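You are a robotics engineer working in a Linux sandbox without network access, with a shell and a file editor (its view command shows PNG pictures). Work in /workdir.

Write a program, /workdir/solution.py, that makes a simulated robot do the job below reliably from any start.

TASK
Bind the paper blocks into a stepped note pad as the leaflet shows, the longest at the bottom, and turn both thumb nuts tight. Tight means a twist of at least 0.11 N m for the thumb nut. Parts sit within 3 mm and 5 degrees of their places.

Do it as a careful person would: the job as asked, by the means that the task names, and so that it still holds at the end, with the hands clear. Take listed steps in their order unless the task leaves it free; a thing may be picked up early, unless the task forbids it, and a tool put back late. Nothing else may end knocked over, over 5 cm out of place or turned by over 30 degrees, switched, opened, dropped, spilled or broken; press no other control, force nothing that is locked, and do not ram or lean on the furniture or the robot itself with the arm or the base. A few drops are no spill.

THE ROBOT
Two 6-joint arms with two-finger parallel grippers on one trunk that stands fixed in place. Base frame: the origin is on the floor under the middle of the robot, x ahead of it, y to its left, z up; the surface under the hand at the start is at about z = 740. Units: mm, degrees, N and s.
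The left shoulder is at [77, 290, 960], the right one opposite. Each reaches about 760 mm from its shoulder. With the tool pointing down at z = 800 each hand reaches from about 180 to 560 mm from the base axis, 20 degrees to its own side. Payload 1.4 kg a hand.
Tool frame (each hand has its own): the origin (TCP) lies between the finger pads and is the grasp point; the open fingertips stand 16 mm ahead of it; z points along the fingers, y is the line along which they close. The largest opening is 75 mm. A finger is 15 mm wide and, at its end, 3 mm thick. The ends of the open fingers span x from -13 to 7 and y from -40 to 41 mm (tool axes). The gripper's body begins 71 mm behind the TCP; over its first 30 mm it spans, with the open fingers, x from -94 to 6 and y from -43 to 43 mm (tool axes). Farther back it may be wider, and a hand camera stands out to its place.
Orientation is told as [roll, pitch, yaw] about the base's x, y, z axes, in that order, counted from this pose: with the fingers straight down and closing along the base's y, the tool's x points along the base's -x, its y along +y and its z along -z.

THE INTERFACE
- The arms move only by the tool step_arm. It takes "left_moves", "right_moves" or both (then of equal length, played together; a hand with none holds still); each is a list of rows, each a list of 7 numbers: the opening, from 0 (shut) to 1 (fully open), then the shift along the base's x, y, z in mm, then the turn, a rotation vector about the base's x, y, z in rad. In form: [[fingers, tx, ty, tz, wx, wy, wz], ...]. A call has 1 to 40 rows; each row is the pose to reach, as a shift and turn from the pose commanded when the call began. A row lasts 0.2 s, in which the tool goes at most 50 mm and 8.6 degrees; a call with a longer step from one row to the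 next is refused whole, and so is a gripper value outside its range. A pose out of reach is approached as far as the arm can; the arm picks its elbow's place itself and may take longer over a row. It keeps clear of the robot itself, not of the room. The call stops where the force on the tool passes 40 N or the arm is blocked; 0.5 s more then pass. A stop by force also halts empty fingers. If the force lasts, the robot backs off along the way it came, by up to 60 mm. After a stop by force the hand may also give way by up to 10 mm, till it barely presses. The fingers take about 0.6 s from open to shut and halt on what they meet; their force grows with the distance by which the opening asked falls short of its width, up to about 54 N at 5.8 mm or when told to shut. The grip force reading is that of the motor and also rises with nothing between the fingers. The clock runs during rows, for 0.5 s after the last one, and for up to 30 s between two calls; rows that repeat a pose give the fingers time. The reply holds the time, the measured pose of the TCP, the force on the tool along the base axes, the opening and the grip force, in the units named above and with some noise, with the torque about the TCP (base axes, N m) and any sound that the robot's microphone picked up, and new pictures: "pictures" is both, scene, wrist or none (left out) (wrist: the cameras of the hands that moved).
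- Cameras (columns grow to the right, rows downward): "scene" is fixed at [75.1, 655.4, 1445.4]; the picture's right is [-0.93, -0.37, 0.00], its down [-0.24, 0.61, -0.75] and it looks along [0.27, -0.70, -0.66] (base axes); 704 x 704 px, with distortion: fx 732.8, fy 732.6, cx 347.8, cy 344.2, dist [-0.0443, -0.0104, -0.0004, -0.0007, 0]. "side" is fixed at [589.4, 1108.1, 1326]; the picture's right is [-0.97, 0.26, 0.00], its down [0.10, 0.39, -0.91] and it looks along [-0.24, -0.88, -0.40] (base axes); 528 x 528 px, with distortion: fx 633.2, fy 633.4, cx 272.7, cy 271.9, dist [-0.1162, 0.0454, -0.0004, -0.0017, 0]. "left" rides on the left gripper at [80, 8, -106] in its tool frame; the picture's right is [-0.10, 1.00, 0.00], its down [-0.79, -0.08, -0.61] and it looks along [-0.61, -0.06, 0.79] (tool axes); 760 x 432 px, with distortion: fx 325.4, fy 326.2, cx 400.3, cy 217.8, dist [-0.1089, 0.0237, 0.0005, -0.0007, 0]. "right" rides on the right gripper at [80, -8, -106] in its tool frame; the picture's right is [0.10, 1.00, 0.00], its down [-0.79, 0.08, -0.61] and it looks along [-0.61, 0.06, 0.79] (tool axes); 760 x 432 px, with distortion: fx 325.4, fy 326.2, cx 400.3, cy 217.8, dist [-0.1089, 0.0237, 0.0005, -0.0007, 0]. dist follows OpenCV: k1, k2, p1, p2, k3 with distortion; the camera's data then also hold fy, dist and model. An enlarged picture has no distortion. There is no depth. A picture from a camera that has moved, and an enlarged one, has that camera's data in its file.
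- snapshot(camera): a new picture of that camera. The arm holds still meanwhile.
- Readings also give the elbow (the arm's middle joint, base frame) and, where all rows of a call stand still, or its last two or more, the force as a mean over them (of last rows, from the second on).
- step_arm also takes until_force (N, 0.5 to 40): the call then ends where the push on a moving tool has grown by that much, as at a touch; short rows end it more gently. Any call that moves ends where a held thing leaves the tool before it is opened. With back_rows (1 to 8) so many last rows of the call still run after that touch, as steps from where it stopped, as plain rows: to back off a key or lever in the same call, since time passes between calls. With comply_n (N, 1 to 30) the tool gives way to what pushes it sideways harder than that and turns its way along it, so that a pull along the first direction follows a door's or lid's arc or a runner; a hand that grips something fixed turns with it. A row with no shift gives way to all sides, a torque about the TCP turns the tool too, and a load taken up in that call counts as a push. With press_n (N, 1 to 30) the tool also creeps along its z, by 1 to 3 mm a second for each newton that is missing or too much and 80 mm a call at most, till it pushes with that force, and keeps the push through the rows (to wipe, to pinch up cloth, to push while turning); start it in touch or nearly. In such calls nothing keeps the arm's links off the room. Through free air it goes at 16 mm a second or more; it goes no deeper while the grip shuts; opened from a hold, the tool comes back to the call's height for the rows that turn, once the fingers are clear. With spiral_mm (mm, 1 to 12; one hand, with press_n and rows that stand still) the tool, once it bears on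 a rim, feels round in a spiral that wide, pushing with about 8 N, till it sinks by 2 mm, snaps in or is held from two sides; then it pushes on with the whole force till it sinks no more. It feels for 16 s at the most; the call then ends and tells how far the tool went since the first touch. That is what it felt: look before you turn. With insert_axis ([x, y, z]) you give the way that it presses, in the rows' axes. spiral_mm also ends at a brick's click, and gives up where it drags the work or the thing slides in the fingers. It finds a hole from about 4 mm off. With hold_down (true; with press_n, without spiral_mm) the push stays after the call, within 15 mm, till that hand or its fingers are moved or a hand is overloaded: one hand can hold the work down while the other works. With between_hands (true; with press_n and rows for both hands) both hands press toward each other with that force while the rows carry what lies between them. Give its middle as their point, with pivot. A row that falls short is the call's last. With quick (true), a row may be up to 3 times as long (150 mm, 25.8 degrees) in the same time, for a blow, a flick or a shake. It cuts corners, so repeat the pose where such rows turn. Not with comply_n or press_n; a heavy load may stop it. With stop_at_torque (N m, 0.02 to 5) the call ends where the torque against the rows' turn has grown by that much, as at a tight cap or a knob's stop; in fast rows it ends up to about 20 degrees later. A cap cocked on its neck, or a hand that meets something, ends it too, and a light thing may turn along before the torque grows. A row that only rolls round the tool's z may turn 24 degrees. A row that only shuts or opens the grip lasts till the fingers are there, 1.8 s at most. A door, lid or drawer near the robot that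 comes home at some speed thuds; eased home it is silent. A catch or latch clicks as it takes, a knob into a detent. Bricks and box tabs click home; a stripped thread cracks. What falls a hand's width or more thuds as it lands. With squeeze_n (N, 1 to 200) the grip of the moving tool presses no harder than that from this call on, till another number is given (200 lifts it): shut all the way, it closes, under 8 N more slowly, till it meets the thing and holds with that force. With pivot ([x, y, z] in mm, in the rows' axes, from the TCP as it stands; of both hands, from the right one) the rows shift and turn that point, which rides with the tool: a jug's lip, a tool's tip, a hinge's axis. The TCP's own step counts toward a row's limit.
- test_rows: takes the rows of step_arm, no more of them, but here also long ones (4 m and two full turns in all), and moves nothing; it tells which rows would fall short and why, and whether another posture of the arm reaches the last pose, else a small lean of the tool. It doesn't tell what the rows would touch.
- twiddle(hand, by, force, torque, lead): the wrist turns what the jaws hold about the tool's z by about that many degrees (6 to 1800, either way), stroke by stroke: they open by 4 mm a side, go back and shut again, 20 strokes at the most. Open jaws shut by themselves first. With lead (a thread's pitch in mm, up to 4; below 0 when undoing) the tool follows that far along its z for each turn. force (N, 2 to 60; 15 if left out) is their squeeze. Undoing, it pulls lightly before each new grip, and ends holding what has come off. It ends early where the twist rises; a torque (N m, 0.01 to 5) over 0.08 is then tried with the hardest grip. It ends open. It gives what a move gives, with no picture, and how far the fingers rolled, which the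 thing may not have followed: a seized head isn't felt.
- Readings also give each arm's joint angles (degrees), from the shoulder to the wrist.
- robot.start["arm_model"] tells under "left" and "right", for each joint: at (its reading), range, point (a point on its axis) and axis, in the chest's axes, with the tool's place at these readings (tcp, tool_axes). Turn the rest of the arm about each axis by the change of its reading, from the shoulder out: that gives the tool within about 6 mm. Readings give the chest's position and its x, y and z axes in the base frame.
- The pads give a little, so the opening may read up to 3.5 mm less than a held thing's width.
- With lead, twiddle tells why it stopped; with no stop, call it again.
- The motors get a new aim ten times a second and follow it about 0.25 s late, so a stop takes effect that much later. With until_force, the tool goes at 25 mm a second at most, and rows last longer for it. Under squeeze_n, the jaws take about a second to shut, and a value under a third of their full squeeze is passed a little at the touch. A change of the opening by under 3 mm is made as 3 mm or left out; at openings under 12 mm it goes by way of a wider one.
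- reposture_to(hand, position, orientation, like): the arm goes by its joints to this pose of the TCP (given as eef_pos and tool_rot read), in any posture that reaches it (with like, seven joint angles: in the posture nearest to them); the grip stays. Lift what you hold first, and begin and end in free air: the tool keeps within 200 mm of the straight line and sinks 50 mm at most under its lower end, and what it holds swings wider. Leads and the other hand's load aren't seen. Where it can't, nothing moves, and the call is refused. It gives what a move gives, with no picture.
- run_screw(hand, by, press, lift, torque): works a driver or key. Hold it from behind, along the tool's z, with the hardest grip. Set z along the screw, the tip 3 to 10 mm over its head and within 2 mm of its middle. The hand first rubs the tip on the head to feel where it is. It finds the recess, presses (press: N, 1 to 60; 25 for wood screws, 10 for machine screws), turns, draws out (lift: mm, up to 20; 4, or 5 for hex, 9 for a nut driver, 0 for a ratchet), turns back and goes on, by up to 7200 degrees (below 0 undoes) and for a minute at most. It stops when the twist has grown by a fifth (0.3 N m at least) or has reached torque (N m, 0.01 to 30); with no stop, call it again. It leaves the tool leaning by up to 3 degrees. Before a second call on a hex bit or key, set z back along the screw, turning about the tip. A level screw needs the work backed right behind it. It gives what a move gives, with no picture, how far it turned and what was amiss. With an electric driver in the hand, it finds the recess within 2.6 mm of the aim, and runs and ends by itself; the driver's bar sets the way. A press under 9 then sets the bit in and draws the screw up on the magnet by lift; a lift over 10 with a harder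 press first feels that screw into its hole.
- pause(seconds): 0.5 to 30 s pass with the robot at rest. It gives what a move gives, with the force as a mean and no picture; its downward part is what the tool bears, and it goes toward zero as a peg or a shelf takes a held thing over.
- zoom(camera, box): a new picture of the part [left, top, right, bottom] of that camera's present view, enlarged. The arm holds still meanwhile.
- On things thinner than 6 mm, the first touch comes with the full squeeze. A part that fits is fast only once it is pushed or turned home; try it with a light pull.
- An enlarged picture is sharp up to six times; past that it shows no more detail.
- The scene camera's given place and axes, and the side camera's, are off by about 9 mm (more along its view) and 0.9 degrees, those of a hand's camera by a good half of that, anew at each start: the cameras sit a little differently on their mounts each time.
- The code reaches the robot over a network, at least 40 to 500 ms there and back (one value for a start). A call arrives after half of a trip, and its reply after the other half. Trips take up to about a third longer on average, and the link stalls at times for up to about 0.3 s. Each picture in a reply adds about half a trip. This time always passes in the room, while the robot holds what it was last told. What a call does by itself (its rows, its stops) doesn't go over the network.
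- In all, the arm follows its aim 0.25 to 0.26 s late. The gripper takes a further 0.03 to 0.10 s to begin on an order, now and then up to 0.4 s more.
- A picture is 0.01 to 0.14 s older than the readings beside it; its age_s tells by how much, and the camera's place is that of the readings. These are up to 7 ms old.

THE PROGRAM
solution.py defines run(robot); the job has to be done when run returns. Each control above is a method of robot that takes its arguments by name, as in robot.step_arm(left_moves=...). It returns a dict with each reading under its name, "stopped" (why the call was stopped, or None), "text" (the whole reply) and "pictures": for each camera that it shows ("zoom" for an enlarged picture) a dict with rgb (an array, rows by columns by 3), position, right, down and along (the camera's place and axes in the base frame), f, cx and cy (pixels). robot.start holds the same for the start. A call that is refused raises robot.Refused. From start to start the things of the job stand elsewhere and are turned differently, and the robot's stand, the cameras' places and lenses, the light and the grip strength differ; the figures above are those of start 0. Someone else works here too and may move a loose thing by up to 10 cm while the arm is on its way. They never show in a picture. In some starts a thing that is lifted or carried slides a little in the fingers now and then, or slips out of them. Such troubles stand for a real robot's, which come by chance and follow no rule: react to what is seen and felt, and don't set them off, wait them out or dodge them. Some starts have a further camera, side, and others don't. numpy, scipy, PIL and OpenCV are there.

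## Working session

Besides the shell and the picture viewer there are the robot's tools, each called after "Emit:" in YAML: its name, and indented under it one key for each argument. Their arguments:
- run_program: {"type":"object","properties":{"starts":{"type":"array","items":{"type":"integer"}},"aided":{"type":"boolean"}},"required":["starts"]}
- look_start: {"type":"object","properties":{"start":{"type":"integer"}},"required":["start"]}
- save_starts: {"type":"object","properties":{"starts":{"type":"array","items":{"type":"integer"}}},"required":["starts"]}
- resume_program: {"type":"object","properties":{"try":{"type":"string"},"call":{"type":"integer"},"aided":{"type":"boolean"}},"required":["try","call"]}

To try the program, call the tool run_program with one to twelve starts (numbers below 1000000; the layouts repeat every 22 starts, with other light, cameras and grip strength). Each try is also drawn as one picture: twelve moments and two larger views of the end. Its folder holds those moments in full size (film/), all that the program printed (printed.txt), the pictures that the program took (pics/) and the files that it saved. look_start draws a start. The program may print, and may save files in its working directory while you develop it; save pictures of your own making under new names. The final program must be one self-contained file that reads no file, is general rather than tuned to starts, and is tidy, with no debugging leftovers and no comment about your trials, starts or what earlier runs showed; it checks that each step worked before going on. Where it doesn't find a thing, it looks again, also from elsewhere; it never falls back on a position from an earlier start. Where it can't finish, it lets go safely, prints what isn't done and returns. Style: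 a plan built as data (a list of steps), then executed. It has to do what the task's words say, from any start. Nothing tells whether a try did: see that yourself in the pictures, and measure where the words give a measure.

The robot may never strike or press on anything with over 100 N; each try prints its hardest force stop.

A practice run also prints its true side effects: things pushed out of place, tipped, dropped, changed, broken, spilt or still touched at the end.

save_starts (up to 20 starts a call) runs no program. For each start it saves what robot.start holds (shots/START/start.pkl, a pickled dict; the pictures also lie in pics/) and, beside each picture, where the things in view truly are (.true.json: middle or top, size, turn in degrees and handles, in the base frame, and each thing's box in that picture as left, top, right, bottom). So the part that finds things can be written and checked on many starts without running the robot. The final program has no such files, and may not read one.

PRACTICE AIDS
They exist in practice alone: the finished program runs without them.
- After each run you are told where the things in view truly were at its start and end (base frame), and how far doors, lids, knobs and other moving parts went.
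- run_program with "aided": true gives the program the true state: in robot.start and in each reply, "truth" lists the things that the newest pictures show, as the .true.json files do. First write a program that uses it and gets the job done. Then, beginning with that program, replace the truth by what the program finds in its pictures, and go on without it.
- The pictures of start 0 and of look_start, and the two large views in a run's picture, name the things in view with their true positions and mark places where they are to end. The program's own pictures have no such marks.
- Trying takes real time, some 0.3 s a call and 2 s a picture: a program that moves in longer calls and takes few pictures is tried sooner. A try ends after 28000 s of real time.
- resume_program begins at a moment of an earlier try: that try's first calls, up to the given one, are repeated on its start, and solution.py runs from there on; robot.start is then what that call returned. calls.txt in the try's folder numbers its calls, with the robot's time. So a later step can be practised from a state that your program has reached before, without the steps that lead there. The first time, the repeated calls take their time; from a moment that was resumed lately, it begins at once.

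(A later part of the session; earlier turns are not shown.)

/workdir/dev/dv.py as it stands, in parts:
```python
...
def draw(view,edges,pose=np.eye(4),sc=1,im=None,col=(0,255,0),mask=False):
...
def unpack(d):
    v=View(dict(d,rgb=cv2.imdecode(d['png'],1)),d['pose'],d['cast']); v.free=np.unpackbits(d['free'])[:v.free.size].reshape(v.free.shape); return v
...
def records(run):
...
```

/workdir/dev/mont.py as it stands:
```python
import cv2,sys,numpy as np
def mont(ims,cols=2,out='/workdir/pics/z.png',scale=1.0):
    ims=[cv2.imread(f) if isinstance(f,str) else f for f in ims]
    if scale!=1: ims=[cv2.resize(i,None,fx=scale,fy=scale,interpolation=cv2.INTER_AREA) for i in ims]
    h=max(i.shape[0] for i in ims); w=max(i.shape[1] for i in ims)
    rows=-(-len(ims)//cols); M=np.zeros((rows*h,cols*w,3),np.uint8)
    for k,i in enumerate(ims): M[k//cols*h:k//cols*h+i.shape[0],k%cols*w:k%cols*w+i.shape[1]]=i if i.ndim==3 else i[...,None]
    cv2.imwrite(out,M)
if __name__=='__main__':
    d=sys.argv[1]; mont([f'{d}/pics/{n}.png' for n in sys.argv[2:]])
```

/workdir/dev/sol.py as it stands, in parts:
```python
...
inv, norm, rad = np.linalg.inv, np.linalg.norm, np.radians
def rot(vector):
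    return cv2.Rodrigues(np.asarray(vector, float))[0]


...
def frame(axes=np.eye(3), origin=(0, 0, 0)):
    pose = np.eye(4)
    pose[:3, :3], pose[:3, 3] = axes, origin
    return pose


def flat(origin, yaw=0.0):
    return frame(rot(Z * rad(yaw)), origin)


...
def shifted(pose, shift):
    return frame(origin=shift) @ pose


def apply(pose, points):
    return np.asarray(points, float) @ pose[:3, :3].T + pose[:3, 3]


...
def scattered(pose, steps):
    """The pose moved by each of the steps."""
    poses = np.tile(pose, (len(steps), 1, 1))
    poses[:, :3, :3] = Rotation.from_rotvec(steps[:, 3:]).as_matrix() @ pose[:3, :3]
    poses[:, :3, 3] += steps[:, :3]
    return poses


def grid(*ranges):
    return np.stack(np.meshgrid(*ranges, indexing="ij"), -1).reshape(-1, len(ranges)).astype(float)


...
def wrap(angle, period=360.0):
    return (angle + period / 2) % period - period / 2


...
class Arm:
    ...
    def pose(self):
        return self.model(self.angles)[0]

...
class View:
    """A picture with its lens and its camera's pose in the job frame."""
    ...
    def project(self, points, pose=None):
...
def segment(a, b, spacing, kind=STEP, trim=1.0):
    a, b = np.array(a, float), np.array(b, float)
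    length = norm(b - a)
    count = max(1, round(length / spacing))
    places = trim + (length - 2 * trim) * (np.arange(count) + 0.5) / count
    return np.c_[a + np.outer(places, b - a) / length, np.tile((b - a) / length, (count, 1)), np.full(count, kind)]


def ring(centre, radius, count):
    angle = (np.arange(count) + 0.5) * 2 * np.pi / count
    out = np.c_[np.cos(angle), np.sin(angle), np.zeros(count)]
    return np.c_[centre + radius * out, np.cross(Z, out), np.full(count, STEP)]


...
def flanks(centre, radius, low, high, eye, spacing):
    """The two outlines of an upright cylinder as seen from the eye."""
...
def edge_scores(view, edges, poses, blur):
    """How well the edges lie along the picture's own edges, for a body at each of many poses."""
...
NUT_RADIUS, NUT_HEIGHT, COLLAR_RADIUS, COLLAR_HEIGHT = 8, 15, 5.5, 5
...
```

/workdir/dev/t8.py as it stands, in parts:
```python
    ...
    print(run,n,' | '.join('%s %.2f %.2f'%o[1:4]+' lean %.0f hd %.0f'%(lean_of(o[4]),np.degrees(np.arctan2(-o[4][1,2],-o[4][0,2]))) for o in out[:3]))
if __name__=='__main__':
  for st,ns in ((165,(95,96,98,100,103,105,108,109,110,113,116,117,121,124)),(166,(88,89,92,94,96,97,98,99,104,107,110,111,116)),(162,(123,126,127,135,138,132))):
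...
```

Emit:
run_program:
  starts: [0,1,2,4,5,6,7,8,9,11,12,13]
  aided: true

```text
start 0: the program ran to its end; ended at 204 s after 99 calls; force stops 0; side effects: none; picture: runs/057_start0/film.png
truly, at the start (base frame, mm): purple paper block middle [472.0, 113.0, 755.0], turned -89.0 degrees; blue paper block middle [476.0, -175.0, 755.0], turned -91.0 degrees; teal paper block middle [480.0, -95.0, 755.0], turned -89.0 degrees; green paper block middle [471.0, 194.0, 755.0], turned -90.0 degrees; yellow paper block middle [491.0, -255.0, 755.0], turned -88.0 degrees; orange paper block middle [335.0, 115.0, 755.0], turned -91.0 degrees; red paper block middle [339.0, -176.0, 755.0], turned -89.0 degrees; pink paper block middle [500.0, 278.0, 755.0], turned -91.0 degrees; front cover middle [347.0, 196.0, 755.0], turned -89.0 degrees; binding bar middle [281.0, 36.0, 742.0], turned -114.0 degrees; thumb nut middle [345.0, 34.0, 747.0], turned -123.0 degrees; thumb nut middle [289.0, -27.0, 747.0], turned -112.0 degrees; back board middle [443.0, 10.0, 763.0], turned -90.0 degrees; leaflet middle [641.0, 10.0, 873.0], turned -90.0 degrees; green tape roll middle [405.0, 400.0, 747.0], turned -90.0 degrees; red tape roll middle [502.0, 400.0, 747.0], turned -90.0 degrees
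truly, at the end (base frame, mm): purple paper block middle [471.0, 113.0, 758.0], turned -90.0 degrees; blue paper block middle [476.0, -175.0, 755.0], turned -91.0 degrees; teal paper block middle [480.0, -95.0, 755.0], turned -89.0 degrees; green paper block middle [471.0, 194.0, 755.0], turned -90.0 degrees; yellow paper block middle [491.0, -255.0, 755.0], turned -88.0 degrees; orange paper block middle [335.0, 115.0, 755.0], turned -91.0 degrees; red paper block middle [339.0, -176.0, 755.0], turned -89.0 degrees; pink paper block middle [500.0, 278.0, 755.0], turned -91.0 degrees; front cover middle [347.0, 196.0, 755.0], turned -89.0 degrees; binding bar middle [281.0, 36.0, 742.0], turned -114.0 degrees; thumb nut middle [443.0, 90.0, 762.0], turned -115.0 degrees; thumb nut middle [368.0, 2.0, 756.0], turned -96.0 degrees; back board middle [443.0, 10.0, 763.0], turned -90.0 degrees; leaflet middle [641.0, 10.0, 873.0], turned -90.0 degrees; green tape roll middle [405.0, 400.0, 747.0], turned -90.0 degrees; red tape roll middle [502.0, 400.0, 747.0], turned -90.0 degrees
[(11, -115.0), (85, -96.0)]

start 1: the program ran to its end; ended at 179 s after 105 calls; force stops 0; side effects: none; picture: runs/057_start1/film.png
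truly, at the start (base frame, mm): purple paper block middle [522.0, 113.0, 755.0], turned -89.0 degrees; blue paper block middle [526.0, -175.0, 755.0], turned -91.0 degrees; teal paper block middle [530.0, -95.0, 755.0], turned -89.0 degrees; green paper block middle [534.0, 196.0, 755.0], turned -91.0 degrees; yellow paper block middle [538.0, -259.0, 755.0], turned -89.0 degrees; orange paper block middle [385.0, 115.0, 755.0], turned -91.0 degrees; red paper block middle [389.0, -176.0, 755.0], turned -89.0 degrees; pink paper block middle [551.0, 287.0, 755.0], turned -91.0 degrees; front cover middle [397.0, 196.0, 755.0], turned -89.0 degrees; binding bar middle [361.0, -16.0, 742.0], turned -143.0 degrees; thumb nut middle [315.0, 48.0, 747.0], turned -88.0 degrees; thumb nut middle [301.0, -56.0, 747.0], turned -61.0 degrees; green tape roll middle [455.0, 400.0, 747.0], turned -90.0 degrees; back board middle [493.0, 10.0, 763.0], turned -90.0 degrees; blue tape roll middle [390.0, 475.0, 747.0], turned -90.0 degrees; red tape roll middle [552.0, 400.0, 747.0], turned -90.0 degrees
truly, at the end (base frame, mm): purple paper block middle [524.0, 113.0, 755.0], turned -88.0 degrees; blue paper block middle [526.0, -175.0, 755.0], turned -91.0 degrees; teal paper block middle [530.0, -95.0, 755.0], turned -89.0 degrees; green paper block middle [534.0, 196.0, 755.0], turned -91.0 degrees; yellow paper block middle [538.0, -259.0, 755.0], turned -89.0 degrees; orange paper block middle [385.0, 115.0, 755.0], turned -91.0 degrees; red paper block middle [389.0, -176.0, 755.0], turned -89.0 degrees; pink paper block middle [551.0, 287.0, 755.0], turned -91.0 degrees; front cover middle [397.0, 196.0, 755.0], turned -89.0 degrees; binding bar middle [361.0,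 -16.0, 742.0], turned -143.0 degrees; thumb nut middle [445.0, 142.0, 752.0], turned -84.0 degrees; thumb nut middle [420.0, 7.0, 756.0], turned -38.0 degrees; back board middle [493.0, 10.0, 763.0], turned -90.0 degrees; leaflet middle [691.0, 10.0, 873.0], turned -90.0 degrees; green tape roll middle [455.0, 400.0, 747.0], turned -90.0 degrees; red tape roll middle [552.0, 400.0, 747.0], turned -90.0 degrees
[(90, -84.0), (85, -38.0)]

start 2: the program ran to its end; ended at 227 s after 144 calls; force stops 0; side effects: none; picture: runs/057_start2/film.png
truly, at the start (base frame, mm): purple paper block middle [522.0, 63.0, 755.0], turned -89.0 degrees; blue paper block middle [526.0, -225.0, 755.0], turned -91.0 degrees; teal paper block middle [530.0, -145.0, 755.0], turned -89.0 degrees; green paper block middle [534.0, 146.0, 755.0], turned -91.0 degrees; yellow paper block middle [538.0, -309.0, 755.0], turned -89.0 degrees; orange paper block middle [385.0, 65.0, 755.0], turned -91.0 degrees; red paper block middle [389.0, -226.0, 755.0], turned -89.0 degrees; pink paper block middle [552.0, 235.0, 755.0], turned -92.0 degrees; front cover middle [397.0, 146.0, 755.0], turned -89.0 degrees; binding bar middle [340.0, -136.0, 750.0], turned -25.0 degrees; thumb nut middle [381.0, -38.0, 747.0], turned -160.0 degrees; thumb nut middle [337.0, -37.0, 747.0], turned 76.0 degrees; back board middle [493.0, -40.0, 763.0], turned -90.0 degrees; green tape roll middle [455.0, 350.0, 747.0], turned -90.0 degrees; blue tape roll middle [390.0, 425.0, 747.0], turned -90.0 degrees; red tape roll middle [552.0, 350.0, 747.0], turned -90.0 degrees
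truly, at the end (base frame, mm): purple paper block middle [522.0, 63.0, 755.0], turned -89.0 degrees; blue paper block middle [526.0, -225.0, 755.0], turned -91.0 degrees; teal paper block middle [530.0, -145.0, 755.0], turned -89.0 degrees; green paper block middle [534.0, 146.0, 755.0], turned -91.0 degrees; yellow paper block middle [538.0, -309.0, 755.0], turned -89.0 degrees; orange paper block middle [385.0, 65.0, 755.0], turned -91.0 degrees; red paper block middle [389.0, -226.0, 755.0], turned -89.0 degrees; pink paper block middle [552.0, 235.0, 755.0], turned -92.0 degrees; front cover middle [397.0, 146.0, 755.0], turned -89.0 degrees; binding bar middle [340.0, -136.0, 750.0], turned -25.0 degrees; thumb nut middle [438.0, -20.0, 756.0], turned -48.0 degrees; thumb nut middle [412.0, -72.0, 748.0], turned -79.0 degrees; back board middle [493.0, -40.0, 763.0], turned -90.0 degrees; leaflet middle [691.0, -40.0, 873.0], turned -90.0 degrees; green tape roll middle [455.0, 350.0, 747.0], turned -90.0 degrees
[(90, -48.0), (90, -79.0)]

start 4: the program ran to its end; ended at 152 s after 96 calls; force stops 0; side effects: none; picture: runs/057_start4/film.png
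truly, at the start (base frame, mm): purple paper block middle [572.0, 163.0, 755.0], turned -89.0 degrees; blue paper block middle [573.0, -128.0, 755.0], turned -96.0 degrees; teal paper block middle [580.0, -45.0, 755.0], turned -89.0 degrees; green paper block middle [584.0, 246.0, 755.0], turned -91.0 degrees; yellow paper block middle [588.0, -209.0, 755.0], turned -89.0 degrees; orange paper block middle [435.0, 165.0, 755.0], turned -91.0 degrees; red paper block middle [440.0, -139.0, 755.0], turned -92.0 degrees; pink paper block middle [600.0, 328.0, 755.0], turned -91.0 degrees; front cover middle [447.0, 301.0, 755.0], turned -87.0 degrees; binding bar middle [424.0, 107.0, 750.0], turned 107.0 degrees; thumb nut middle [391.0, 23.0, 747.0], turned -63.0 degrees; thumb nut middle [362.0, 70.0, 747.0], turned 60.0 degrees; back board middle [543.0, 60.0, 763.0], turned -90.0 degrees; green tape roll middle [505.0, 450.0, 747.0], turned -90.0 degrees
truly, at the end (base frame, mm): purple paper block middle [572.0, 163.0, 755.0], turned -89.0 degrees; blue paper block middle [573.0, -128.0, 755.0], turned -96.0 degrees; teal paper block middle [580.0, -45.0, 755.0], turned -89.0 degrees; green paper block middle [584.0, 246.0, 755.0], turned -91.0 degrees; yellow paper block middle [588.0, -209.0, 755.0], turned -89.0 degrees; orange paper block middle [435.0, 165.0, 755.0], turned -91.0 degrees; red paper block middle [440.0, -139.0, 755.0], turned -92.0 degrees; pink paper block middle [600.0, 328.0, 755.0], turned -91.0 degrees; front cover middle [447.0, 301.0, 755.0], turned -87.0 degrees; binding bar middle [424.0, 107.0, 750.0], turned 107.0 degrees; thumb nut middle [495.0, 148.0, 751.0], turned -66.0 degrees; thumb nut middle [451.0, 77.0, 748.0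], turned 86.0 degrees; back board middle [543.0, 60.0, 763.0], turned -90.0 degrees; leaflet middle [741.0, 60.0, 873.0], turned -90.0 degrees; green tape roll middle [505.0, 450.0, 747.0], turned -90.0 degrees; red tape roll middle [602.0, 450.0, 747.0], turned -90.0 degrees
[(180, -66.0), (90, 86.0)]

start 5: the program ran to its end; ended at 147 s after 98 calls; force stops 0; side effects: none; picture: runs/057_start5/film.png
truly, at the start (base frame, mm): purple paper block middle [572.0, 163.0, 755.0], turned -89.0 degrees; blue paper block middle [571.0, -124.0, 755.0], turned -93.0 degrees; teal paper block middle [580.0, -45.0, 755.0], turned -89.0 degrees; green paper block middle [570.0, 250.0, 755.0], turned -90.0 degrees; yellow paper block middle [588.0, -209.0, 755.0], turned -89.0 degrees; orange paper block middle [434.0, 169.0, 755.0], turned -90.0 degrees; red paper block middle [439.0, -126.0, 755.0], turned -89.0 degrees; pink paper block middle [600.0, 328.0, 755.0], turned -91.0 degrees; front cover middle [447.0, 246.0, 755.0], turned -89.0 degrees; binding bar middle [395.0, 12.0, 742.0], turned -147.0 degrees; thumb nut middle [395.0, 70.0, 747.0], turned 33.0 degrees; thumb nut middle [361.0, 114.0, 747.0], turned -17.0 degrees; back board middle [543.0, 60.0, 763.0], turned -90.0 degrees; green tape roll middle [505.0, 450.0, 747.0], turned -90.0 degrees; blue tape roll middle [440.0, 525.0, 747.0], turned -90.0 degrees; red tape roll middle [602.0, 450.0, 747.0], turned -90.0 degrees
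truly, at the end (base frame, mm): purple paper block middle [572.0, 163.0, 755.0], turned -89.0 degrees; blue paper block middle [571.0, -124.0, 755.0], turned -93.0 degrees; teal paper block middle [580.0, -45.0, 755.0], turned -89.0 degrees; green paper block middle [570.0, 250.0, 755.0], turned -90.0 degrees; yellow paper block middle [588.0, -209.0, 755.0], turned -89.0 degrees; orange paper block middle [434.0, 169.0, 755.0], turned -90.0 degrees; red paper block middle [439.0, -126.0, 755.0], turned -89.0 degrees; pink paper block middle [600.0, 328.0, 755.0], turned -91.0 degrees; front cover middle [447.0, 246.0, 755.0], turned -89.0 degrees; binding bar middle [395.0, 12.0, 742.0], turned -147.0 degrees; thumb nut middle [451.0, 120.0, 748.0], turned -127.0 degrees; thumb nut middle [416.0, 99.0, 748.0], turned 70.0 degrees; back board middle [543.0, 60.0, 763.0], turned -90.0 degrees; leaflet middle [741.0, 60.0, 873.0], turned -90.0 degrees; green tape roll middle [505.0, 450.0, 747.0], turned -90.0 degrees; red tape roll middle [602.0, 450.0, 747.0], turned -90.0 degrees
[(90, -127.0), (90, 70.0)]

start 6: the program ran to its end; ended at 191 s after 97 calls; force stops 0; side effects: none; picture: runs/057_start6/film.png
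truly, at the start (base frame, mm): purple paper block middle [572.0, 163.0, 755.0], turned -89.0 degrees; blue paper block middle [576.0, -125.0, 755.0], turned -91.0 degrees; teal paper block middle [580.0, -45.0, 755.0], turned -89.0 degrees; green paper block middle [584.0, 246.0, 755.0], turned -91.0 degrees; yellow paper block middle [588.0, -209.0, 755.0], turned -89.0 degrees; orange paper block middle [435.0, 165.0, 755.0], turned -91.0 degrees; red paper block middle [439.0, -126.0, 755.0], turned -89.0 degrees; pink paper block middle [600.0, 328.0, 755.0], turned -91.0 degrees; front cover middle [447.0, 246.0, 755.0], turned -89.0 degrees; binding bar middle [405.0, -193.0, 754.0], turned -2.0 degrees; thumb nut middle [389.0, 91.0, 747.0], turned -117.0 degrees; thumb nut middle [377.0, 27.0, 747.0], turned 143.0 degrees; back board middle [543.0, 60.0, 763.0], turned -90.0 degrees; green tape roll middle [505.0, 450.0, 747.0], turned -90.0 degrees; blue tape roll middle [440.0, 525.0, 747.0], turned -90.0 degrees; red tape roll middle [602.0, 450.0, 747.0], turned -90.0 degrees
truly, at the end (base frame, mm): purple paper block middle [572.0, 163.0, 755.0], turned -89.0 degrees; blue paper block middle [576.0, -125.0, 755.0], turned -91.0 degrees; teal paper block middle [580.0, -45.0, 755.0], turned -89.0 degrees; green paper block middle [584.0, 246.0, 755.0], turned -91.0 degrees; yellow paper block middle [588.0, -209.0, 755.0], turned -89.0 degrees; orange paper block middle [435.0, 165.0, 755.0], turned -91.0 degrees; red paper block middle [439.0, -126.0, 755.0], turned -89.0 degrees; pink paper block middle [600.0, 328.0, 755.0], turned -91.0 degrees; front cover middle [447.0, 246.0, 755.0], turned -89.0 degrees; binding bar middle [405.0, -193.0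, 754.0], turned -2.0 degrees; thumb nut middle [463.0, 94.0, 747.0], turned -99.0 degrees; thumb nut middle [431.0, 100.0, 748.0], turned -76.0 degrees; back board middle [543.0, 60.0, 763.0], turned -90.0 degrees; leaflet middle [741.0, 60.0, 873.0], turned -90.0 degrees; green tape roll middle [505.0, 450.0, 747.0], turned -90.0 degrees; red tape roll middle [602.0, 450.0, 747.0], turned -90.0 degrees
[(180, -99.0), (90, -76.0)]

start 7: the program ran to its end; ended at 155 s after 108 calls; force stops 0; side effects: none; picture: runs/057_start7/film.png
truly, at the start (base frame, mm): purple paper block middle [522.0, 163.0, 755.0], turned -89.0 degrees; blue paper block middle [526.0, -125.0, 755.0], turned -91.0 degrees; teal paper block middle [530.0, -45.0, 755.0], turned -89.0 degrees; green paper block middle [534.0, 246.0, 755.0], turned -91.0 degrees; yellow paper block middle [538.0, -209.0, 755.0], turned -89.0 degrees; orange paper block middle [385.0, 165.0, 755.0], turned -91.0 degrees; red paper block middle [389.0, -126.0, 755.0], turned -89.0 degrees; pink paper block middle [550.0, 328.0, 755.0], turned -91.0 degrees; front cover middle [397.0, 246.0, 755.0], turned -89.0 degrees; binding bar middle [439.0, -166.0, 752.0], turned -120.0 degrees; thumb nut middle [364.0, 37.0, 747.0], turned -18.0 degrees; thumb nut middle [363.0, 77.0, 747.0], turned -178.0 degrees; back board middle [493.0, 60.0, 763.0], turned -90.0 degrees; leaflet middle [691.0, 73.0, 873.0], turned -90.0 degrees; green tape roll middle [455.0, 450.0, 747.0], turned -90.0 degrees
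truly, at the end (base frame, mm): purple paper block middle [522.0, 163.0, 755.0], turned -89.0 degrees; blue paper block middle [526.0, -125.0, 755.0], turned -91.0 degrees; teal paper block middle [530.0, -45.0, 755.0], turned -89.0 degrees; green paper block middle [534.0, 246.0, 755.0], turned -91.0 degrees; yellow paper block middle [538.0, -209.0, 755.0], turned -89.0 degrees; orange paper block middle [382.0, 164.0, 755.0], turned -95.0 degrees; red paper block middle [389.0, -126.0, 755.0], turned -89.0 degrees; pink paper block middle [550.0, 328.0, 755.0], turned -91.0 degrees; front cover middle [397.0, 246.0, 755.0], turned -89.0 degrees; binding bar middle [439.0, -166.0, 752.0], turned -120.0 degrees; thumb nut middle [436.0, 141.0, 752.0], turned -176.0 degrees; thumb nut middle [437.0, 40.0, 755.0], turned 123.0 degrees; back board middle [493.0, 60.0, 763.0], turned -90.0 degrees; leaflet middle [691.0, 73.0, 873.0], turned -90.0 degrees; green tape roll middle [455.0, 450.0, 747.0], turned -90.0 degrees; red tape roll middle [552.0, 450.0, 747.0], turned -90.0 degrees
[(90, -176.0), (0, 123.0)]

start 8: the program ran to its end; ended at 185 s after 101 calls; force stops 0; side effects: none; picture: runs/057_start8/film.png
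truly, at the start (base frame, mm): purple paper block middle [520.0, 166.0, 755.0], turned -87.0 degrees; blue paper block middle [526.0, -125.0, 755.0], turned -91.0 degrees; teal paper block middle [530.0, -45.0, 755.0], turned -89.0 degrees; green paper block middle [534.0, 246.0, 755.0], turned -91.0 degrees; yellow paper block middle [543.0, -207.0, 755.0], turned -85.0 degrees; orange paper block middle [385.0, 165.0, 755.0], turned -91.0 degrees; red paper block middle [389.0, -126.0, 755.0], turned -89.0 degrees; pink paper block middle [550.0, 328.0, 755.0], turned -91.0 degrees; front cover middle [396.0, 257.0, 755.0], turned -88.0 degrees; binding bar middle [386.0, -196.0, 746.0], turned -98.0 degrees; thumb nut middle [310.0, 39.0, 747.0], turned -78.0 degrees; thumb nut middle [372.0, 98.0, 747.0], turned -163.0 degrees; back board middle [493.0, 60.0, 763.0], turned -90.0 degrees; green tape roll middle [455.0, 450.0, 747.0], turned -90.0 degrees; leaflet middle [691.0, 60.0, 873.0], turned -90.0 degrees; red tape roll middle [552.0, 450.0, 747.0], turned -90.0 degrees
truly, at the end (base frame, mm): purple paper block middle [522.0, 165.0, 755.0], turned -88.0 degrees; blue paper block middle [526.0, -125.0, 755.0], turned -91.0 degrees; teal paper block middle [530.0, -45.0, 755.0], turned -89.0 degrees; green paper block middle [534.0, 246.0, 755.0], turned -91.0 degrees; yellow paper block middle [543.0, -207.0, 755.0], turned -85.0 degrees; orange paper block middle [385.0, 165.0, 755.0], turned -91.0 degrees; red paper block middle [389.0, -126.0, 755.0], turned -89.0 degrees; pink paper block middle [550.0, 328.0, 755.0], turned -91.0 degrees; front cover middle [396.0, 257.0, 755.0], turned -88.0 degrees; binding bar middle [386.0, -196.0,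 746.0], turned -98.0 degrees; thumb nut middle [425.0, 55.0, 755.0], turned 179.0 degrees; thumb nut middle [443.0, 179.0, 755.0], turned -50.0 degrees; back board middle [493.0, 60.0, 763.0], turned -90.0 degrees; leaflet middle [691.0, 60.0, 873.0], turned -90.0 degrees; green tape roll middle [455.0, 450.0, 747.0], turned -90.0 degrees; red tape roll middle [552.0, 450.0, 747.0], turned -90.0 degrees
[(0, 179.0), (135, -50.0)]

start 9: the program ran to its end; ended at 171 s after 99 calls; force stops 0; side effects: none; picture: runs/057_start9/film.png
truly, at the start (base frame, mm): purple paper block middle [522.0, 163.0, 755.0], turned -89.0 degrees; blue paper block middle [526.0, -125.0, 755.0], turned -91.0 degrees; teal paper block middle [530.0, -45.0, 755.0], turned -89.0 degrees; green paper block middle [534.0, 246.0, 755.0], turned -91.0 degrees; yellow paper block middle [538.0, -209.0, 755.0], turned -89.0 degrees; orange paper block middle [385.0, 165.0, 755.0], turned -91.0 degrees; red paper block middle [392.0, -135.0, 755.0], turned -89.0 degrees; pink paper block middle [550.0, 328.0, 755.0], turned -91.0 degrees; front cover middle [397.0, 246.0, 755.0], turned -89.0 degrees; binding bar middle [500.0, -168.0, 754.0], turned -1.0 degrees; thumb nut middle [385.0, 84.0, 747.0], turned -143.0 degrees; thumb nut middle [329.0, 48.0, 747.0], turned 58.0 degrees; back board middle [493.0, 60.0, 763.0], turned -90.0 degrees; green tape roll middle [455.0, 450.0, 747.0], turned -90.0 degrees; leaflet middle [691.0, 60.0, 873.0], turned -90.0 degrees
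truly, at the end (base frame, mm): purple paper block middle [522.0, 163.0, 755.0], turned -89.0 degrees; blue paper block middle [526.0, -125.0, 755.0], turned -91.0 degrees; teal paper block middle [530.0, -45.0, 755.0], turned -89.0 degrees; green paper block middle [534.0, 246.0, 755.0], turned -91.0 degrees; yellow paper block middle [538.0, -209.0, 755.0], turned -89.0 degrees; orange paper block middle [385.0, 165.0, 755.0], turned -91.0 degrees; red paper block middle [392.0, -135.0, 755.0], turned -89.0 degrees; pink paper block middle [550.0, 328.0, 755.0], turned -91.0 degrees; front cover middle [397.0, 246.0, 755.0], turned -89.0 degrees; binding bar middle [500.0, -168.0, 754.0], turned -1.0 degrees; thumb nut middle [508.0, 146.0, 765.0], turned -143.0 degrees; thumb nut middle [428.0, 53.0, 756.0], turned 0.0 degrees; back board middle [493.0, 60.0, 763.0], turned -90.0 degrees; leaflet middle [691.0, 60.0, 873.0], turned -90.0 degrees; green tape roll middle [455.0, 450.0, 747.0], turned -90.0 degrees; red tape roll middle [552.0, 450.0, 747.0], turned -90.0 degrees
[(90, -143.0), (90, 0.0)]

start 11: the program ran to its end; ended at 221 s after 117 calls; force stops 0; side effects: none; picture: runs/057_start11/film.png
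truly, at the start (base frame, mm): purple paper block middle [522.0, 63.0, 755.0], turned -89.0 degrees; blue paper block middle [526.0, -225.0, 755.0], turned -91.0 degrees; teal paper block middle [530.0, -145.0, 755.0], turned -89.0 degrees; green paper block middle [534.0, 146.0, 755.0], turned -91.0 degrees; yellow paper block middle [538.0, -309.0, 755.0], turned -89.0 degrees; orange paper block middle [385.0, 65.0, 755.0], turned -91.0 degrees; red paper block middle [389.0, -226.0, 755.0], turned -89.0 degrees; pink paper block middle [550.0, 228.0, 755.0], turned -91.0 degrees; front cover middle [397.0, 146.0, 755.0], turned -89.0 degrees; binding bar middle [535.0, -358.0, 752.0], turned -127.0 degrees; thumb nut middle [469.0, 14.0, 747.0], turned -5.0 degrees; thumb nut middle [358.0, -24.0, 747.0], turned -31.0 degrees; back board middle [493.0, -40.0, 763.0], turned -90.0 degrees; green tape roll middle [455.0, 350.0, 747.0], turned -90.0 degrees; blue tape roll middle [390.0, 425.0, 747.0], turned -90.0 degrees; leaflet middle [691.0, -40.0, 873.0], turned -90.0 degrees
truly, at the end (base frame, mm): purple paper block middle [522.0, 63.0, 755.0], turned -89.0 degrees; blue paper block middle [526.0, -225.0, 755.0], turned -91.0 degrees; teal paper block middle [530.0, -145.0, 755.0], turned -89.0 degrees; green paper block middle [534.0, 146.0, 755.0], turned -91.0 degrees; yellow paper block middle [538.0, -309.0, 755.0], turned -89.0 degrees; orange paper block middle [385.0, 65.0, 755.0], turned -91.0 degrees; red paper block middle [389.0, -226.0, 755.0], turned -89.0 degrees; pink paper block middle [550.0, 228.0, 755.0], turned -91.0 degrees; front cover middle [397.0, 146.0, 755.0], turned -89.0 degrees; binding bar middle [535.0, -358.0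, 752.0], turned -127.0 degrees; thumb nut middle [462.0, -49.0, 756.0], turned -39.0 degrees; thumb nut middle [391.0, -49.0, 748.0], turned 76.0 degrees; back board middle [493.0, -40.0, 763.0], turned -90.0 degrees; leaflet middle [691.0, -40.0, 873.0], turned -90.0 degrees; green tape roll middle [455.0, 350.0, 747.0], turned -90.0 degrees; red tape roll middle [552.0, 350.0, 747.0], turned -90.0 degrees
[(90, -39.0), (90, 76.0)]

start 12: the program ran to its end; ended at 165 s after 102 calls; force stops 0; side effects: none; picture: runs/057_start12/film.png
truly, at the start (base frame, mm): purple paper block middle [522.0, 113.0, 755.0], turned -89.0 degrees; blue paper block middle [526.0, -175.0, 755.0], turned -91.0 degrees; teal paper block middle [530.0, -95.0, 755.0], turned -89.0 degrees; green paper block middle [534.0, 196.0, 755.0], turned -91.0 degrees; yellow paper block middle [538.0, -259.0, 755.0], turned -89.0 degrees; orange paper block middle [385.0, 115.0, 755.0], turned -91.0 degrees; red paper block middle [390.0, -170.0, 755.0], turned -90.0 degrees; pink paper block middle [551.0, 273.0, 755.0], turned -91.0 degrees; front cover middle [397.0, 196.0, 755.0], turned -89.0 degrees; binding bar middle [493.0, -72.0, 759.0], turned 117.0 degrees; thumb nut middle [328.0, -38.0, 747.0], turned -79.0 degrees; thumb nut middle [379.0, -28.0, 747.0], turned 140.0 degrees; back board middle [493.0, 10.0, 763.0], turned -90.0 degrees; green tape roll middle [455.0, 400.0, 747.0], turned -90.0 degrees; leaflet middle [691.0, 10.0, 873.0], turned -90.0 degrees; blue tape roll middle [390.0, 475.0, 747.0], turned -90.0 degrees
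truly, at the end (base frame, mm): purple paper block middle [522.0, 113.0, 755.0], turned -89.0 degrees; blue paper block middle [526.0, -175.0, 755.0], turned -91.0 degrees; teal paper block middle [530.0, -95.0, 755.0], turned -89.0 degrees; green paper block middle [534.0, 196.0, 755.0], turned -91.0 degrees; yellow paper block middle [538.0, -259.0, 755.0], turned -89.0 degrees; orange paper block middle [385.0, 115.0, 755.0], turned -91.0 degrees; red paper block middle [390.0, -170.0, 755.0], turned -90.0 degrees; pink paper block middle [551.0, 273.0, 755.0], turned -91.0 degrees; front cover middle [397.0, 196.0, 755.0], turned -89.0 degrees; binding bar middle [493.0, -72.0, 759.0], turned 116.0 degrees; thumb nut middle [503.0, -117.0, 765.0], turned -98.0 degrees; thumb nut middle [406.0, -22.0, 748.0], turned 170.0 degrees; back board middle [493.0, 10.0, 763.0], turned -90.0 degrees; leaflet middle [691.0, 10.0, 873.0], turned -90.0 degrees; green tape roll middle [455.0, 400.0, 747.0], turned -90.0 degrees; red tape roll middle [552.0, 400.0, 747.0], turned -90.0 degrees
[(90, -98.0), (90, 170.0)]

start 13: the program ran to its end; ended at 153 s after 106 calls; force stops 0; side effects: none; picture: runs/057_start13/film.png
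truly, at the start (base frame, mm): purple paper block middle [522.0, 63.0, 755.0], turned -89.0 degrees; blue paper block middle [526.0, -225.0, 755.0], turned -91.0 degrees; teal paper block middle [530.0, -145.0, 755.0], turned -89.0 degrees; green paper block middle [521.0, 148.0, 755.0], turned -88.0 degrees; yellow paper block middle [537.0, -307.0, 755.0], turned -94.0 degrees; orange paper block middle [385.0, 65.0, 755.0], turned -91.0 degrees; red paper block middle [389.0, -226.0, 755.0], turned -89.0 degrees; pink paper block middle [550.0, 228.0, 755.0], turned -91.0 degrees; front cover middle [397.0, 146.0, 755.0], turned -89.0 degrees; binding bar middle [349.0, -85.0, 742.0], turned -175.0 degrees; thumb nut middle [305.0, -2.0, 747.0], turned -126.0 degrees; thumb nut middle [372.0, -37.0, 747.0], turned -72.0 degrees; back board middle [493.0, -40.0, 763.0], turned -90.0 degrees; green tape roll middle [455.0, 350.0, 747.0], turned -90.0 degrees; blue tape roll middle [390.0, 425.0, 747.0], turned -90.0 degrees; red tape roll middle [552.0, 350.0, 747.0], turned -90.0 degrees
truly, at the end (base frame, mm): purple paper block middle [522.0, 63.0, 755.0], turned -89.0 degrees; blue paper block middle [526.0, -225.0, 755.0], turned -91.0 degrees; teal paper block middle [530.0, -145.0, 755.0], turned -89.0 degrees; green paper block middle [521.0, 148.0, 755.0], turned -88.0 degrees; yellow paper block middle [537.0, -307.0, 755.0], turned -94.0 degrees; orange paper block middle [385.0, 65.0, 755.0], turned -91.0 degrees; red paper block middle [389.0, -226.0, 755.0], turned -89.0 degrees; pink paper block middle [550.0, 228.0, 755.0], turned -91.0 degrees; front cover middle [397.0, 146.0, 755.0], turned -89.0 degrees; binding bar middle [349.0,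 -85.0, 742.0], turned -175.0 degrees; thumb nut middle [441.0, -14.0, 755.0], turned -170.0 degrees; thumb nut middle [487.0, -75.0, 756.0], turned -102.0 degrees; back board middle [493.0, -40.0, 763.0], turned -90.0 degrees; leaflet middle [691.0, -40.0, 873.0], turned -90.0 degrees; green tape roll middle [455.0, 350.0, 747.0], turned -90.0 degrees; red tape roll middle [552.0, 350.0, 747.0], turned -90.0 degrees
[(0, -170.0), (90, -102.0)]
```

```bash
cd /workdir/dev; cp -r ../src ../dev/src_054; cp sol.py sol_054.py; cat > w1.py <<'E'
from dv import *
sol.LOG=lambda *a:None
def body(tumble):
    return frame(rot(-Y*rad(tumble)),Z*(8 if tumble==90 else 7.5))@frame(origin=-Z*7.5)
def edges(tumble,eye,knurl=False):
    B=body(tumble); eye=apply(inv(B),eye)
    top=ring(Z*NUT_HEIGHT,NUT_RADIUS-0.7,48); span=(COLLAR_HEIGHT,NUT_HEIGHT-1)
    e=[ring(np.zeros(3),2.5,36),ring(np.zeros(3),COLLAR_RADIUS,36)]+[ring(Z*h,NUT_RADIUS-0.15,48) for h in span]+[top[top[:,:2]@eye[:2]<53] if not knurl else top,
       flanks(np.zeros(3),COLLAR_RADIUS,0,COLLAR_HEIGHT,eye,0.7),flanks(np.zeros(3),NUT_RADIUS-0.1,*span,eye,1)]
    if knurl: e+=[segment(p+Z*6,p+Z*13.5,2) for p in ring(np.zeros(3),NUT_RADIUS-0.1,24)[:,:3] if p@eye>0.3*8*norm(eye)]
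    e=np.vstack(e)
    p=e[:,None,:3]+np.arange(0.5,20,0.5)[:,None]*eye/norm(eye); z=p[...,2]; r=norm(p[...,:2],axis=2)
    e=e[~((z>0.1)&(z<14.9)&(r<np.where(z<5.1,5.3,np.minimum(7.7,22.1-z)))).any(1)]
    return np.c_[apply(B,e[:,:3]),e[:,3:6]@B[:3,:3].T,e[:,6]]
def classify(z,c,blur=0.3,knurl=True):
    out=[]; px=z.focal[0]/norm(z.pose[:3,3]-c)
    steps=grid(np.arange(-4,4.1,0.5),np.arange(-4,4.1,0.5),[0])
    for tumble,yaw in [(0,0),(180,0)]+[(90,a) for a in range(0,360,15)]:
        p=flat(c,yaw); e=edges(tumble,apply(inv(p),z.pose[:3,3]),knurl)
        poses=[shifted(p,s) for s in steps]; sc=edge_scores(z,e,poses,round(blur*px,1)); k=sc.argmax()
        out.append((sc[k],tumble,yaw,poses[k],e))
    return sorted(out,key=lambda o:-o[0])
if __name__=='__main__':
    ims=[]
    for r in records('055')+records('056')+records('057'):
        if r[2]!='data' or r[6][0][2]<0: continue
        c,t=r[6]; z=unpack(r[4][1]); c=c-Z*7.5+(1,-1.5,0)
        o=classify(z,c); b=o[0]
        nx=[x for x in o if x[1]!=b[1] or abs(wrap(x[2]-b[2]))>40][0]
        print(r[0],r[1],'true',t['tilt'],'| %.2f %d %d | %.2f %d %d'%(b[:3]+nx[:3]),'OK' if abs(b[1]-t['tilt'])<20 else 'BAD')
        im=draw(z,b[4],b[3],sc=2); q=(z.project(c+Z*8)*2).astype(int); k=int(z.focal[0]/norm(z.pose[:3,3]-c)*30)
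        ims.append(cv2.resize(cv2.getRectSubPix(im,(2*k,2*k),tuple(map(float,q))),(150,150),interpolation=cv2.INTER_AREA))
    mont(ims,cols=12)
E
time python3 w1.py
```

```text
055_start177 8 true 90 | 0.39 90 270 | 0.25 0 0 OK
055_start177 9 true 90 | 0.34 90 270 | 0.20 0 0 OK
055_start177 10 true 90 | 0.37 90 270 | 0.16 90 15 OK
056_start179 5 true 0 | 0.21 0 0 | 0.18 90 105 OK
056_start179 6 true 0 | 0.15 90 285 | 0.15 0 0 BAD
056_start179 7 true 0 | 0.19 0 0 | 0.15 90 285 OK
056_start179 8 true 180 | 0.41 180 0 | 0.31 0 0 OK
056_start179 9 true 180 | 0.30 180 0 | 0.26 0 0 OK
056_start179 10 true 180 | 0.35 180 0 | 0.27 0 0 OK
057_start0 23 true 11 | 0.33 0 0 | 0.26 90 270 OK
057_start0 24 true 11 | 0.27 0 0 | 0.18 90 240 OK
057_start0 25 true 11 | 0.20 0 0 | 0.17 90 270 OK
057_start0 26 true 85 | 0.28 90 180 | 0.19 0 0 OK
057_start0 27 true 85 | 0.25 180 0 | 0.24 90 180 BAD
057_start0 28 true 85 | 0.23 90 180 | 0.17 90 270 OK
057_start1 28 true 90 | 0.36 90 180 | 0.24 90 15 OK
057_start1 29 true 90 | 0.31 90 180 | 0.21 0 0 OK
057_start1 30 true 90 | 0.27 90 180 | 0.17 90 15 OK
057_start1 31 true 85 | 0.37 90 225 | 0.20 90 30 OK
057_start1 32 true 85 | 0.26 90 225 | 0.13 90 30 OK
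057_start1 33 true 85 | 0.25 90 225 | 0.16 90 120 OK
057_start11 33 true 90 | 0.33 90 225 | 0.20 0 0 OK
057_start11 34 true 90 | 0.30 90 225 | 0.16 90 30 OK
057_start11 35 true 90 | 0.25 90 225 | 0.12 90 45 OK
057_start11 36 true 90 | 0.41 90 165 | 0.29 0 0 OK
057_start11 37 true 90 | 0.39 90 165 | 0.28 90 255 OK
057_start11 38 true 90 | 0.40 90 165 | 0.25 90 345 OK
057_start12 28 true 90 | 0.40 90 180 | 0.26 90 0 OK
057_start12 29 true 90 | 0.31 90 180 | 0.24 0 0 OK
057_start12 30 true 90 | 0.25 90 180 | 0.18 90 0 OK
057_start12 31 true 90 | 0.37 90 255 | 0.26 0 0 OK
057_start12 32 true 90 | 0.32 90 255 | 0.19 90 60 OK
057_start12 33 true 90 | 0.29 90 255 | 0.16 90 60 OK
057_start13 27 true 0 | 0.42 0 0 | 0.24 180 0 OK
057_start13 28 true 0 | 0.33 0 0 | 0.20 180 0 OK
057_start13 29 true 0 | 0.31 0 0 | 0.18 90 180 OK
057_start13 30 true 90 | 0.45 90 165 | 0.27 0 0 OK
057_start13 31 true 90 | 0.32 90 165 | 0.25 90 345 OK
057_start13 32 true 90 | 0.41 90 165 | 0.26 90 345 OK
057_start2 41 true 90 | 0.41 90 225 | 0.23 90 45 OK
057_start2 42 true 90 | 0.35 90 225 | 0.22 90 30 OK
057_start2 43 true 90 | 0.32 90 225 | 0.18 90 30 OK
057_start2 44 true 90 | 0.35 90 195 | 0.26 0 0 OK
057_start2 45 true 90 | 0.36 90 195 | 0.21 90 15 OK
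057_start2 46 true 90 | 0.33 90 195 | 0.23 90 15 OK
057_start4 23 true 180 | 0.43 180 0 | 0.33 0 0 OK
057_start4 24 true 180 | 0.35 180 0 | 0.28 0 0 OK
057_start4 25 true 180 | 0.30 180 0 | 0.22 0 0 OK
057_start4 26 true 90 | 0.31 90 180 | 0.25 90 75 OK
057_start4 27 true 90 | 0.36 90 180 | 0.26 90 0 OK
057_start4 28 true 90 | 0.30 90 180 | 0.20 90 0 OK
057_start5 25 true 90 | 0.28 0 0 | 0.27 90 150 BAD
057_start5 26 true 90 | 0.28 90 150 | 0.23 0 0 OK
057_start5 27 true 90 | 0.33 90 150 | 0.22 90 330 OK
057_start5 28 true 90 | 0.31 90 345 | 0.24 0 0 OK
057_start5 29 true 90 | 0.30 90 345 | 0.23 0 0 OK
057_start5 30 true 90 | 0.27 90 345 | 0.19 90 165 OK
057_start6 23 true 180 | 0.49 180 0 | 0.37 0 0 OK
057_start6 24 true 180 | 0.38 180 0 | 0.29 0 0 OK
057_start6 25 true 180 | 0.36 180 0 | 0.29 0 0 OK
057_start6 26 true 90 | 0.48 90 195 | 0.30 90 15 OK
057_start6 27 true 90 | 0.37 90 195 | 0.23 180 0 OK
057_start6 28 true 90 | 0.38 90 195 | 0.22 90 15 OK
057_start7 28 true 90 | 0.27 90 90 | 0.17 90 270 OK
057_start7 29 true 90 | 0.29 90 90 | 0.23 90 270 OK
057_start7 30 true 90 | 0.14 90 270 | 0.12 90 90 OK
057_start7 31 true 0 | 0.30 0 0 | 0.21 180 0 OK
057_start7 32 true 0 | 0.21 0 0 | 0.15 180 0 OK
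057_start7 33 true 0 | 0.21 0 0 | 0.14 180 0 OK
057_start8 24 true 0 | 0.31 0 0 | 0.21 180 0 OK
057_start8 25 true 0 | 0.23 0 0 | 0.17 180 0 OK
057_start8 26 true 0 | 0.25 0 0 | 0.19 180 0 OK
057_start8 27 true 135 | 0.21 0 0 | 0.17 180 0 BAD
057_start8 28 true 135 | 0.17 0 0 | 0.12 90 195 BAD
057_start8 29 true 135 | 0.13 0 0 | 0.12 90 210 BAD
057_start9 24 true 90 | 0.34 90 135 | 0.26 90 270 OK
057_start9 25 true 90 | 0.26 90 120 | 0.22 90 270 OK
057_start9 26 true 90 | 0.26 90 120 | 0.17 0 0 OK
057_start9 27 true 90 | 0.32 90 90 | 0.22 90 180 OK
057_start9 28 true 90 | 0.34 90 90 | 0.19 90 270 OK
057_start9 29 true 90 | 0.30 90 90 | 0.16 0 0 OK
real	0m45.438s
user	0m44.852s
sys	0m0.659s
```

View /workdir/pics/z.png

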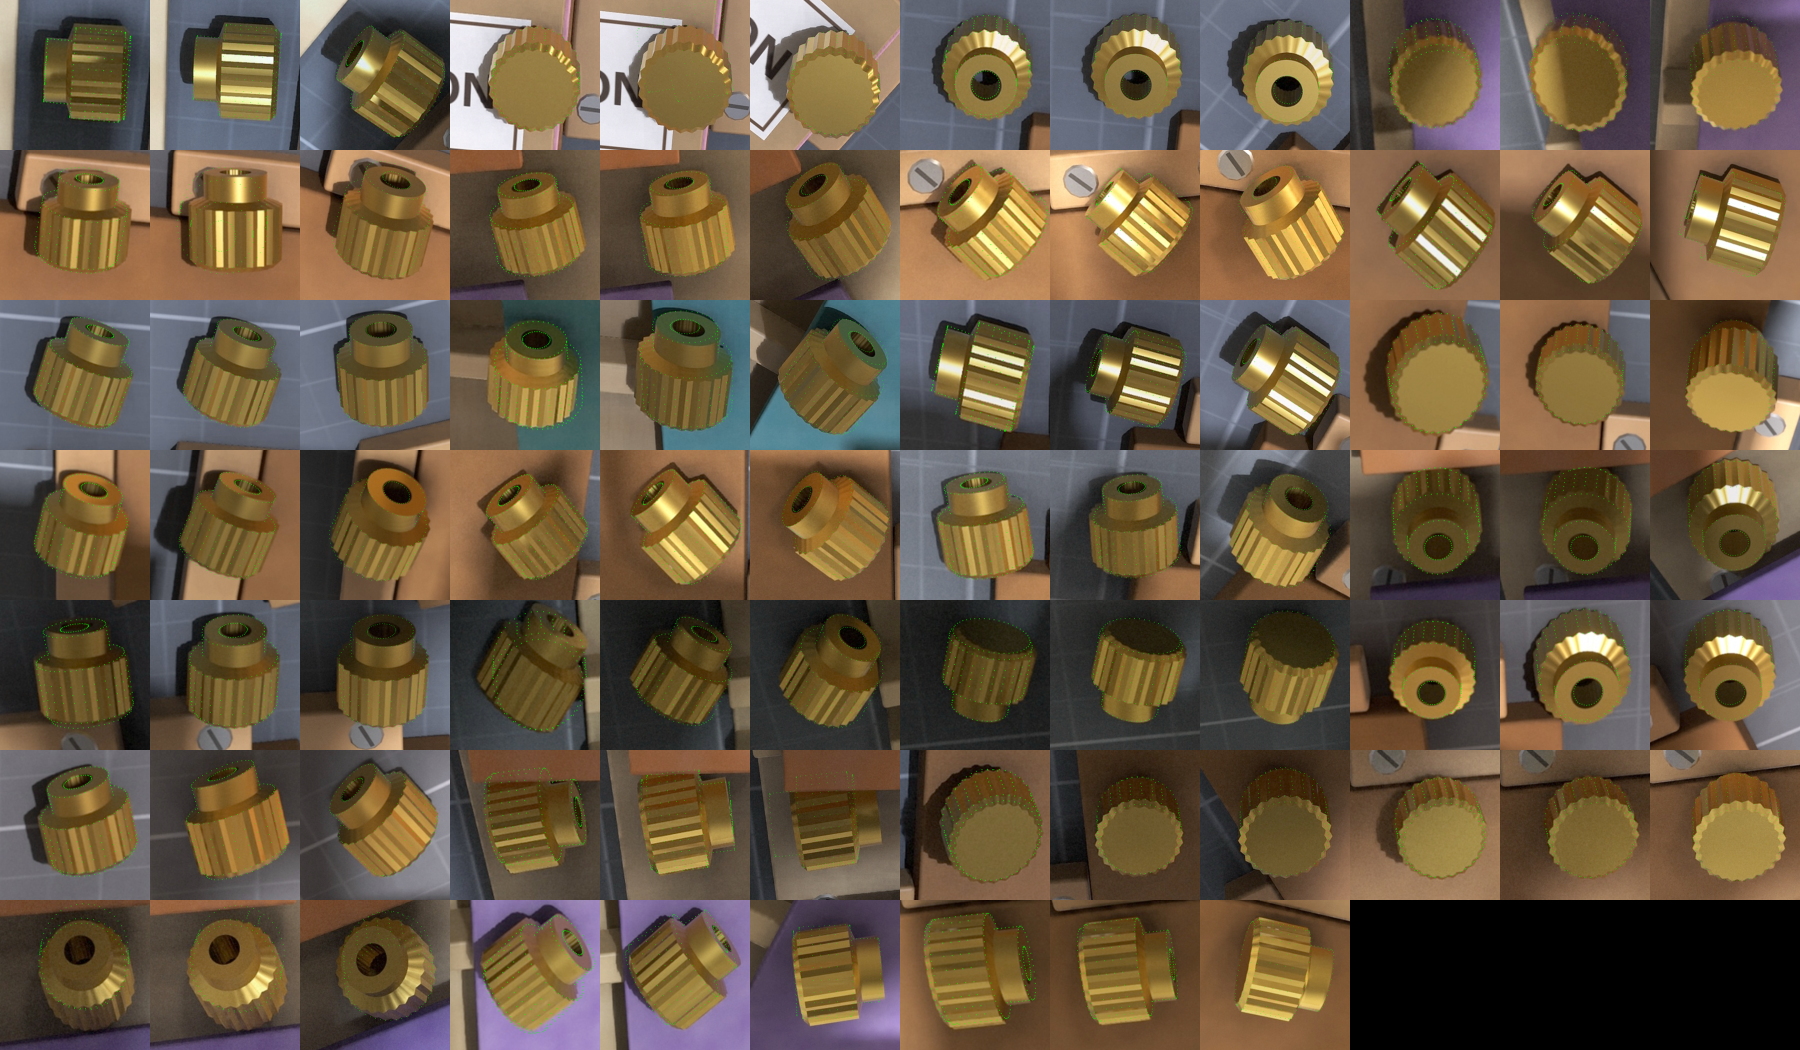

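```bash
cd /workdir/dev; cat > w2.py <<'E'
from dv import *
from w1 import body
sol.LOG=lambda *a:None
def scaled(z,c,px):
    k=px/(z.focal[0]/norm(z.pose[:3,3]-c))
    if k>=1: return z
    im=cv2.resize(z.rgb,None,fx=k,fy=k,interpolation=cv2.INTER_AREA)
    return View(dict(rgb=im,f=z.focal[0]*k,fy=z.focal[1]*k,cx=(z.centre[0]+.5)*k-.5,cy=(z.centre[1]+.5)*k-.5),z.pose,z.cast)
D=[]
for r in records('055')+records('056')+records('057'):
    if r[2]!='data' or r[6][0][2]<0: continue
    c,t=r[6]; D.append((r[0],r[1],unpack(r[4][0]),unpack(r[4][1]),c-Z*7.5,t))
P0=dict(hole=2.5,rc=5.5,zc=4.5,z1=5.5,z2=14,rk=7.8,rt=7.2,nk=24,sp=2,face=0.3,nh=36)
def edges(tumble,eye,P):
    B=body(tumble); eye=apply(inv(B),eye); span=(P['z1'],P['z2'])
    e=[ring(np.zeros(3),P['hole'],P['nh']),ring(np.zeros(3),P['rc'],36),ring(Z*P['zc'],P['rc'],36)]+[ring(Z*h,P['rk'],48) for h in span]+[ring(Z*15,P['rt'],48),
       flanks(np.zeros(3),P['rc'],0,P['zc'],eye,0.7),flanks(np.zeros(3),7.9,*span,eye,1)]
    e+=[segment(p+Z*6,p+Z*13.5,P['sp']) for p in ring(np.zeros(3),7.8,P['nk'])[:,:3] if p@eye>P['face']*8*norm(eye)]
    e=np.vstack(e)
    p=e[:,None,:3]+np.arange(0.5,20,0.5)[:,None]*eye/norm(eye); z=p[...,2]; r=norm(p[...,:2],axis=2)
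    e=e[~(r<np.interp(z,(0.1,0.11,P['zc'],P['z1'],P['z2'],14.89,14.9),(0,P['rc']-.2,P['rc']-.2,P['rk']-.15,P['rk']-.15,P['rt']-.15,0))).any(1)]
    return np.c_[apply(B,e[:,:3]),e[:,3:6]@B[:3,:3].T,e[:,6]]
def classify(z,c,P,blur,step=0.5,only=None,rng=3):
    out=[]; steps=grid(np.arange(-rng,rng+.1,step),np.arange(-rng,rng+.1,step),[0],[0],[0],[0])
    for tumble,yaw in only or [(0,0),(180,0)]+[(90,a) for a in range(0,360,15)]:
        p=flat(c,yaw); e=edges(tumble,apply(inv(p),z.pose[:3,3]),P)
        poses=scattered(p,steps); sc=edge_scores(z,e,poses,blur); k=sc.argmax()
        out.append((sc[k],tumble,yaw,poses[k],e))
    return sorted(out,key=lambda o:-o[0])
def test(P,px,blur,verbose=False):
    m=[]
    for run,n,v,z,c,t in D:
        if t['tilt']==135: continue
        o=classify(scaled(z,c,px),c,P,blur)
        good=lambda x:abs(x[1]-t['tilt'])<20 and (x[1]!=90 or abs(wrap(x[2]-t['yaw']-(270 if run!='056_start179' else 315),180))<25)
        g=[x for x in o if good(x)][0]; b=[x for x in o if x[1]!=g[1] or abs(wrap(x[2]-g[2]))>40][0]
        m.append(g[0]/b[0])
        if verbose and m[-1]<1.15: print(run,n,t['tilt'],'%.2f %d %d | %.2f %d %d'%(g[:3]+b[:3]))
    return np.percentile(m,[0,2,5,10,25,50])
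if __name__=='__main__':
    for px,blur in ((3,0.7),(4,1),(5,1),(5,1.5),(7,1.5)): print(px,blur,test(P0,px,blur),flush=True)
E
time python3 w2.py
```

```text
3 0.7 [1.09 1.14 1.2  1.24 1.37 1.57]
4 1 [1.03 1.09 1.21 1.26 1.38 1.56]
5 1 [0.99 1.11 1.2  1.26 1.34 1.53]
5 1.5 [1.01 1.07 1.2  1.25 1.35 1.53]
7 1.5 [0.89 1.05 1.15 1.21 1.34 1.47]
real	1m59.056s
user	1m58.239s
sys	0m1.214s
```

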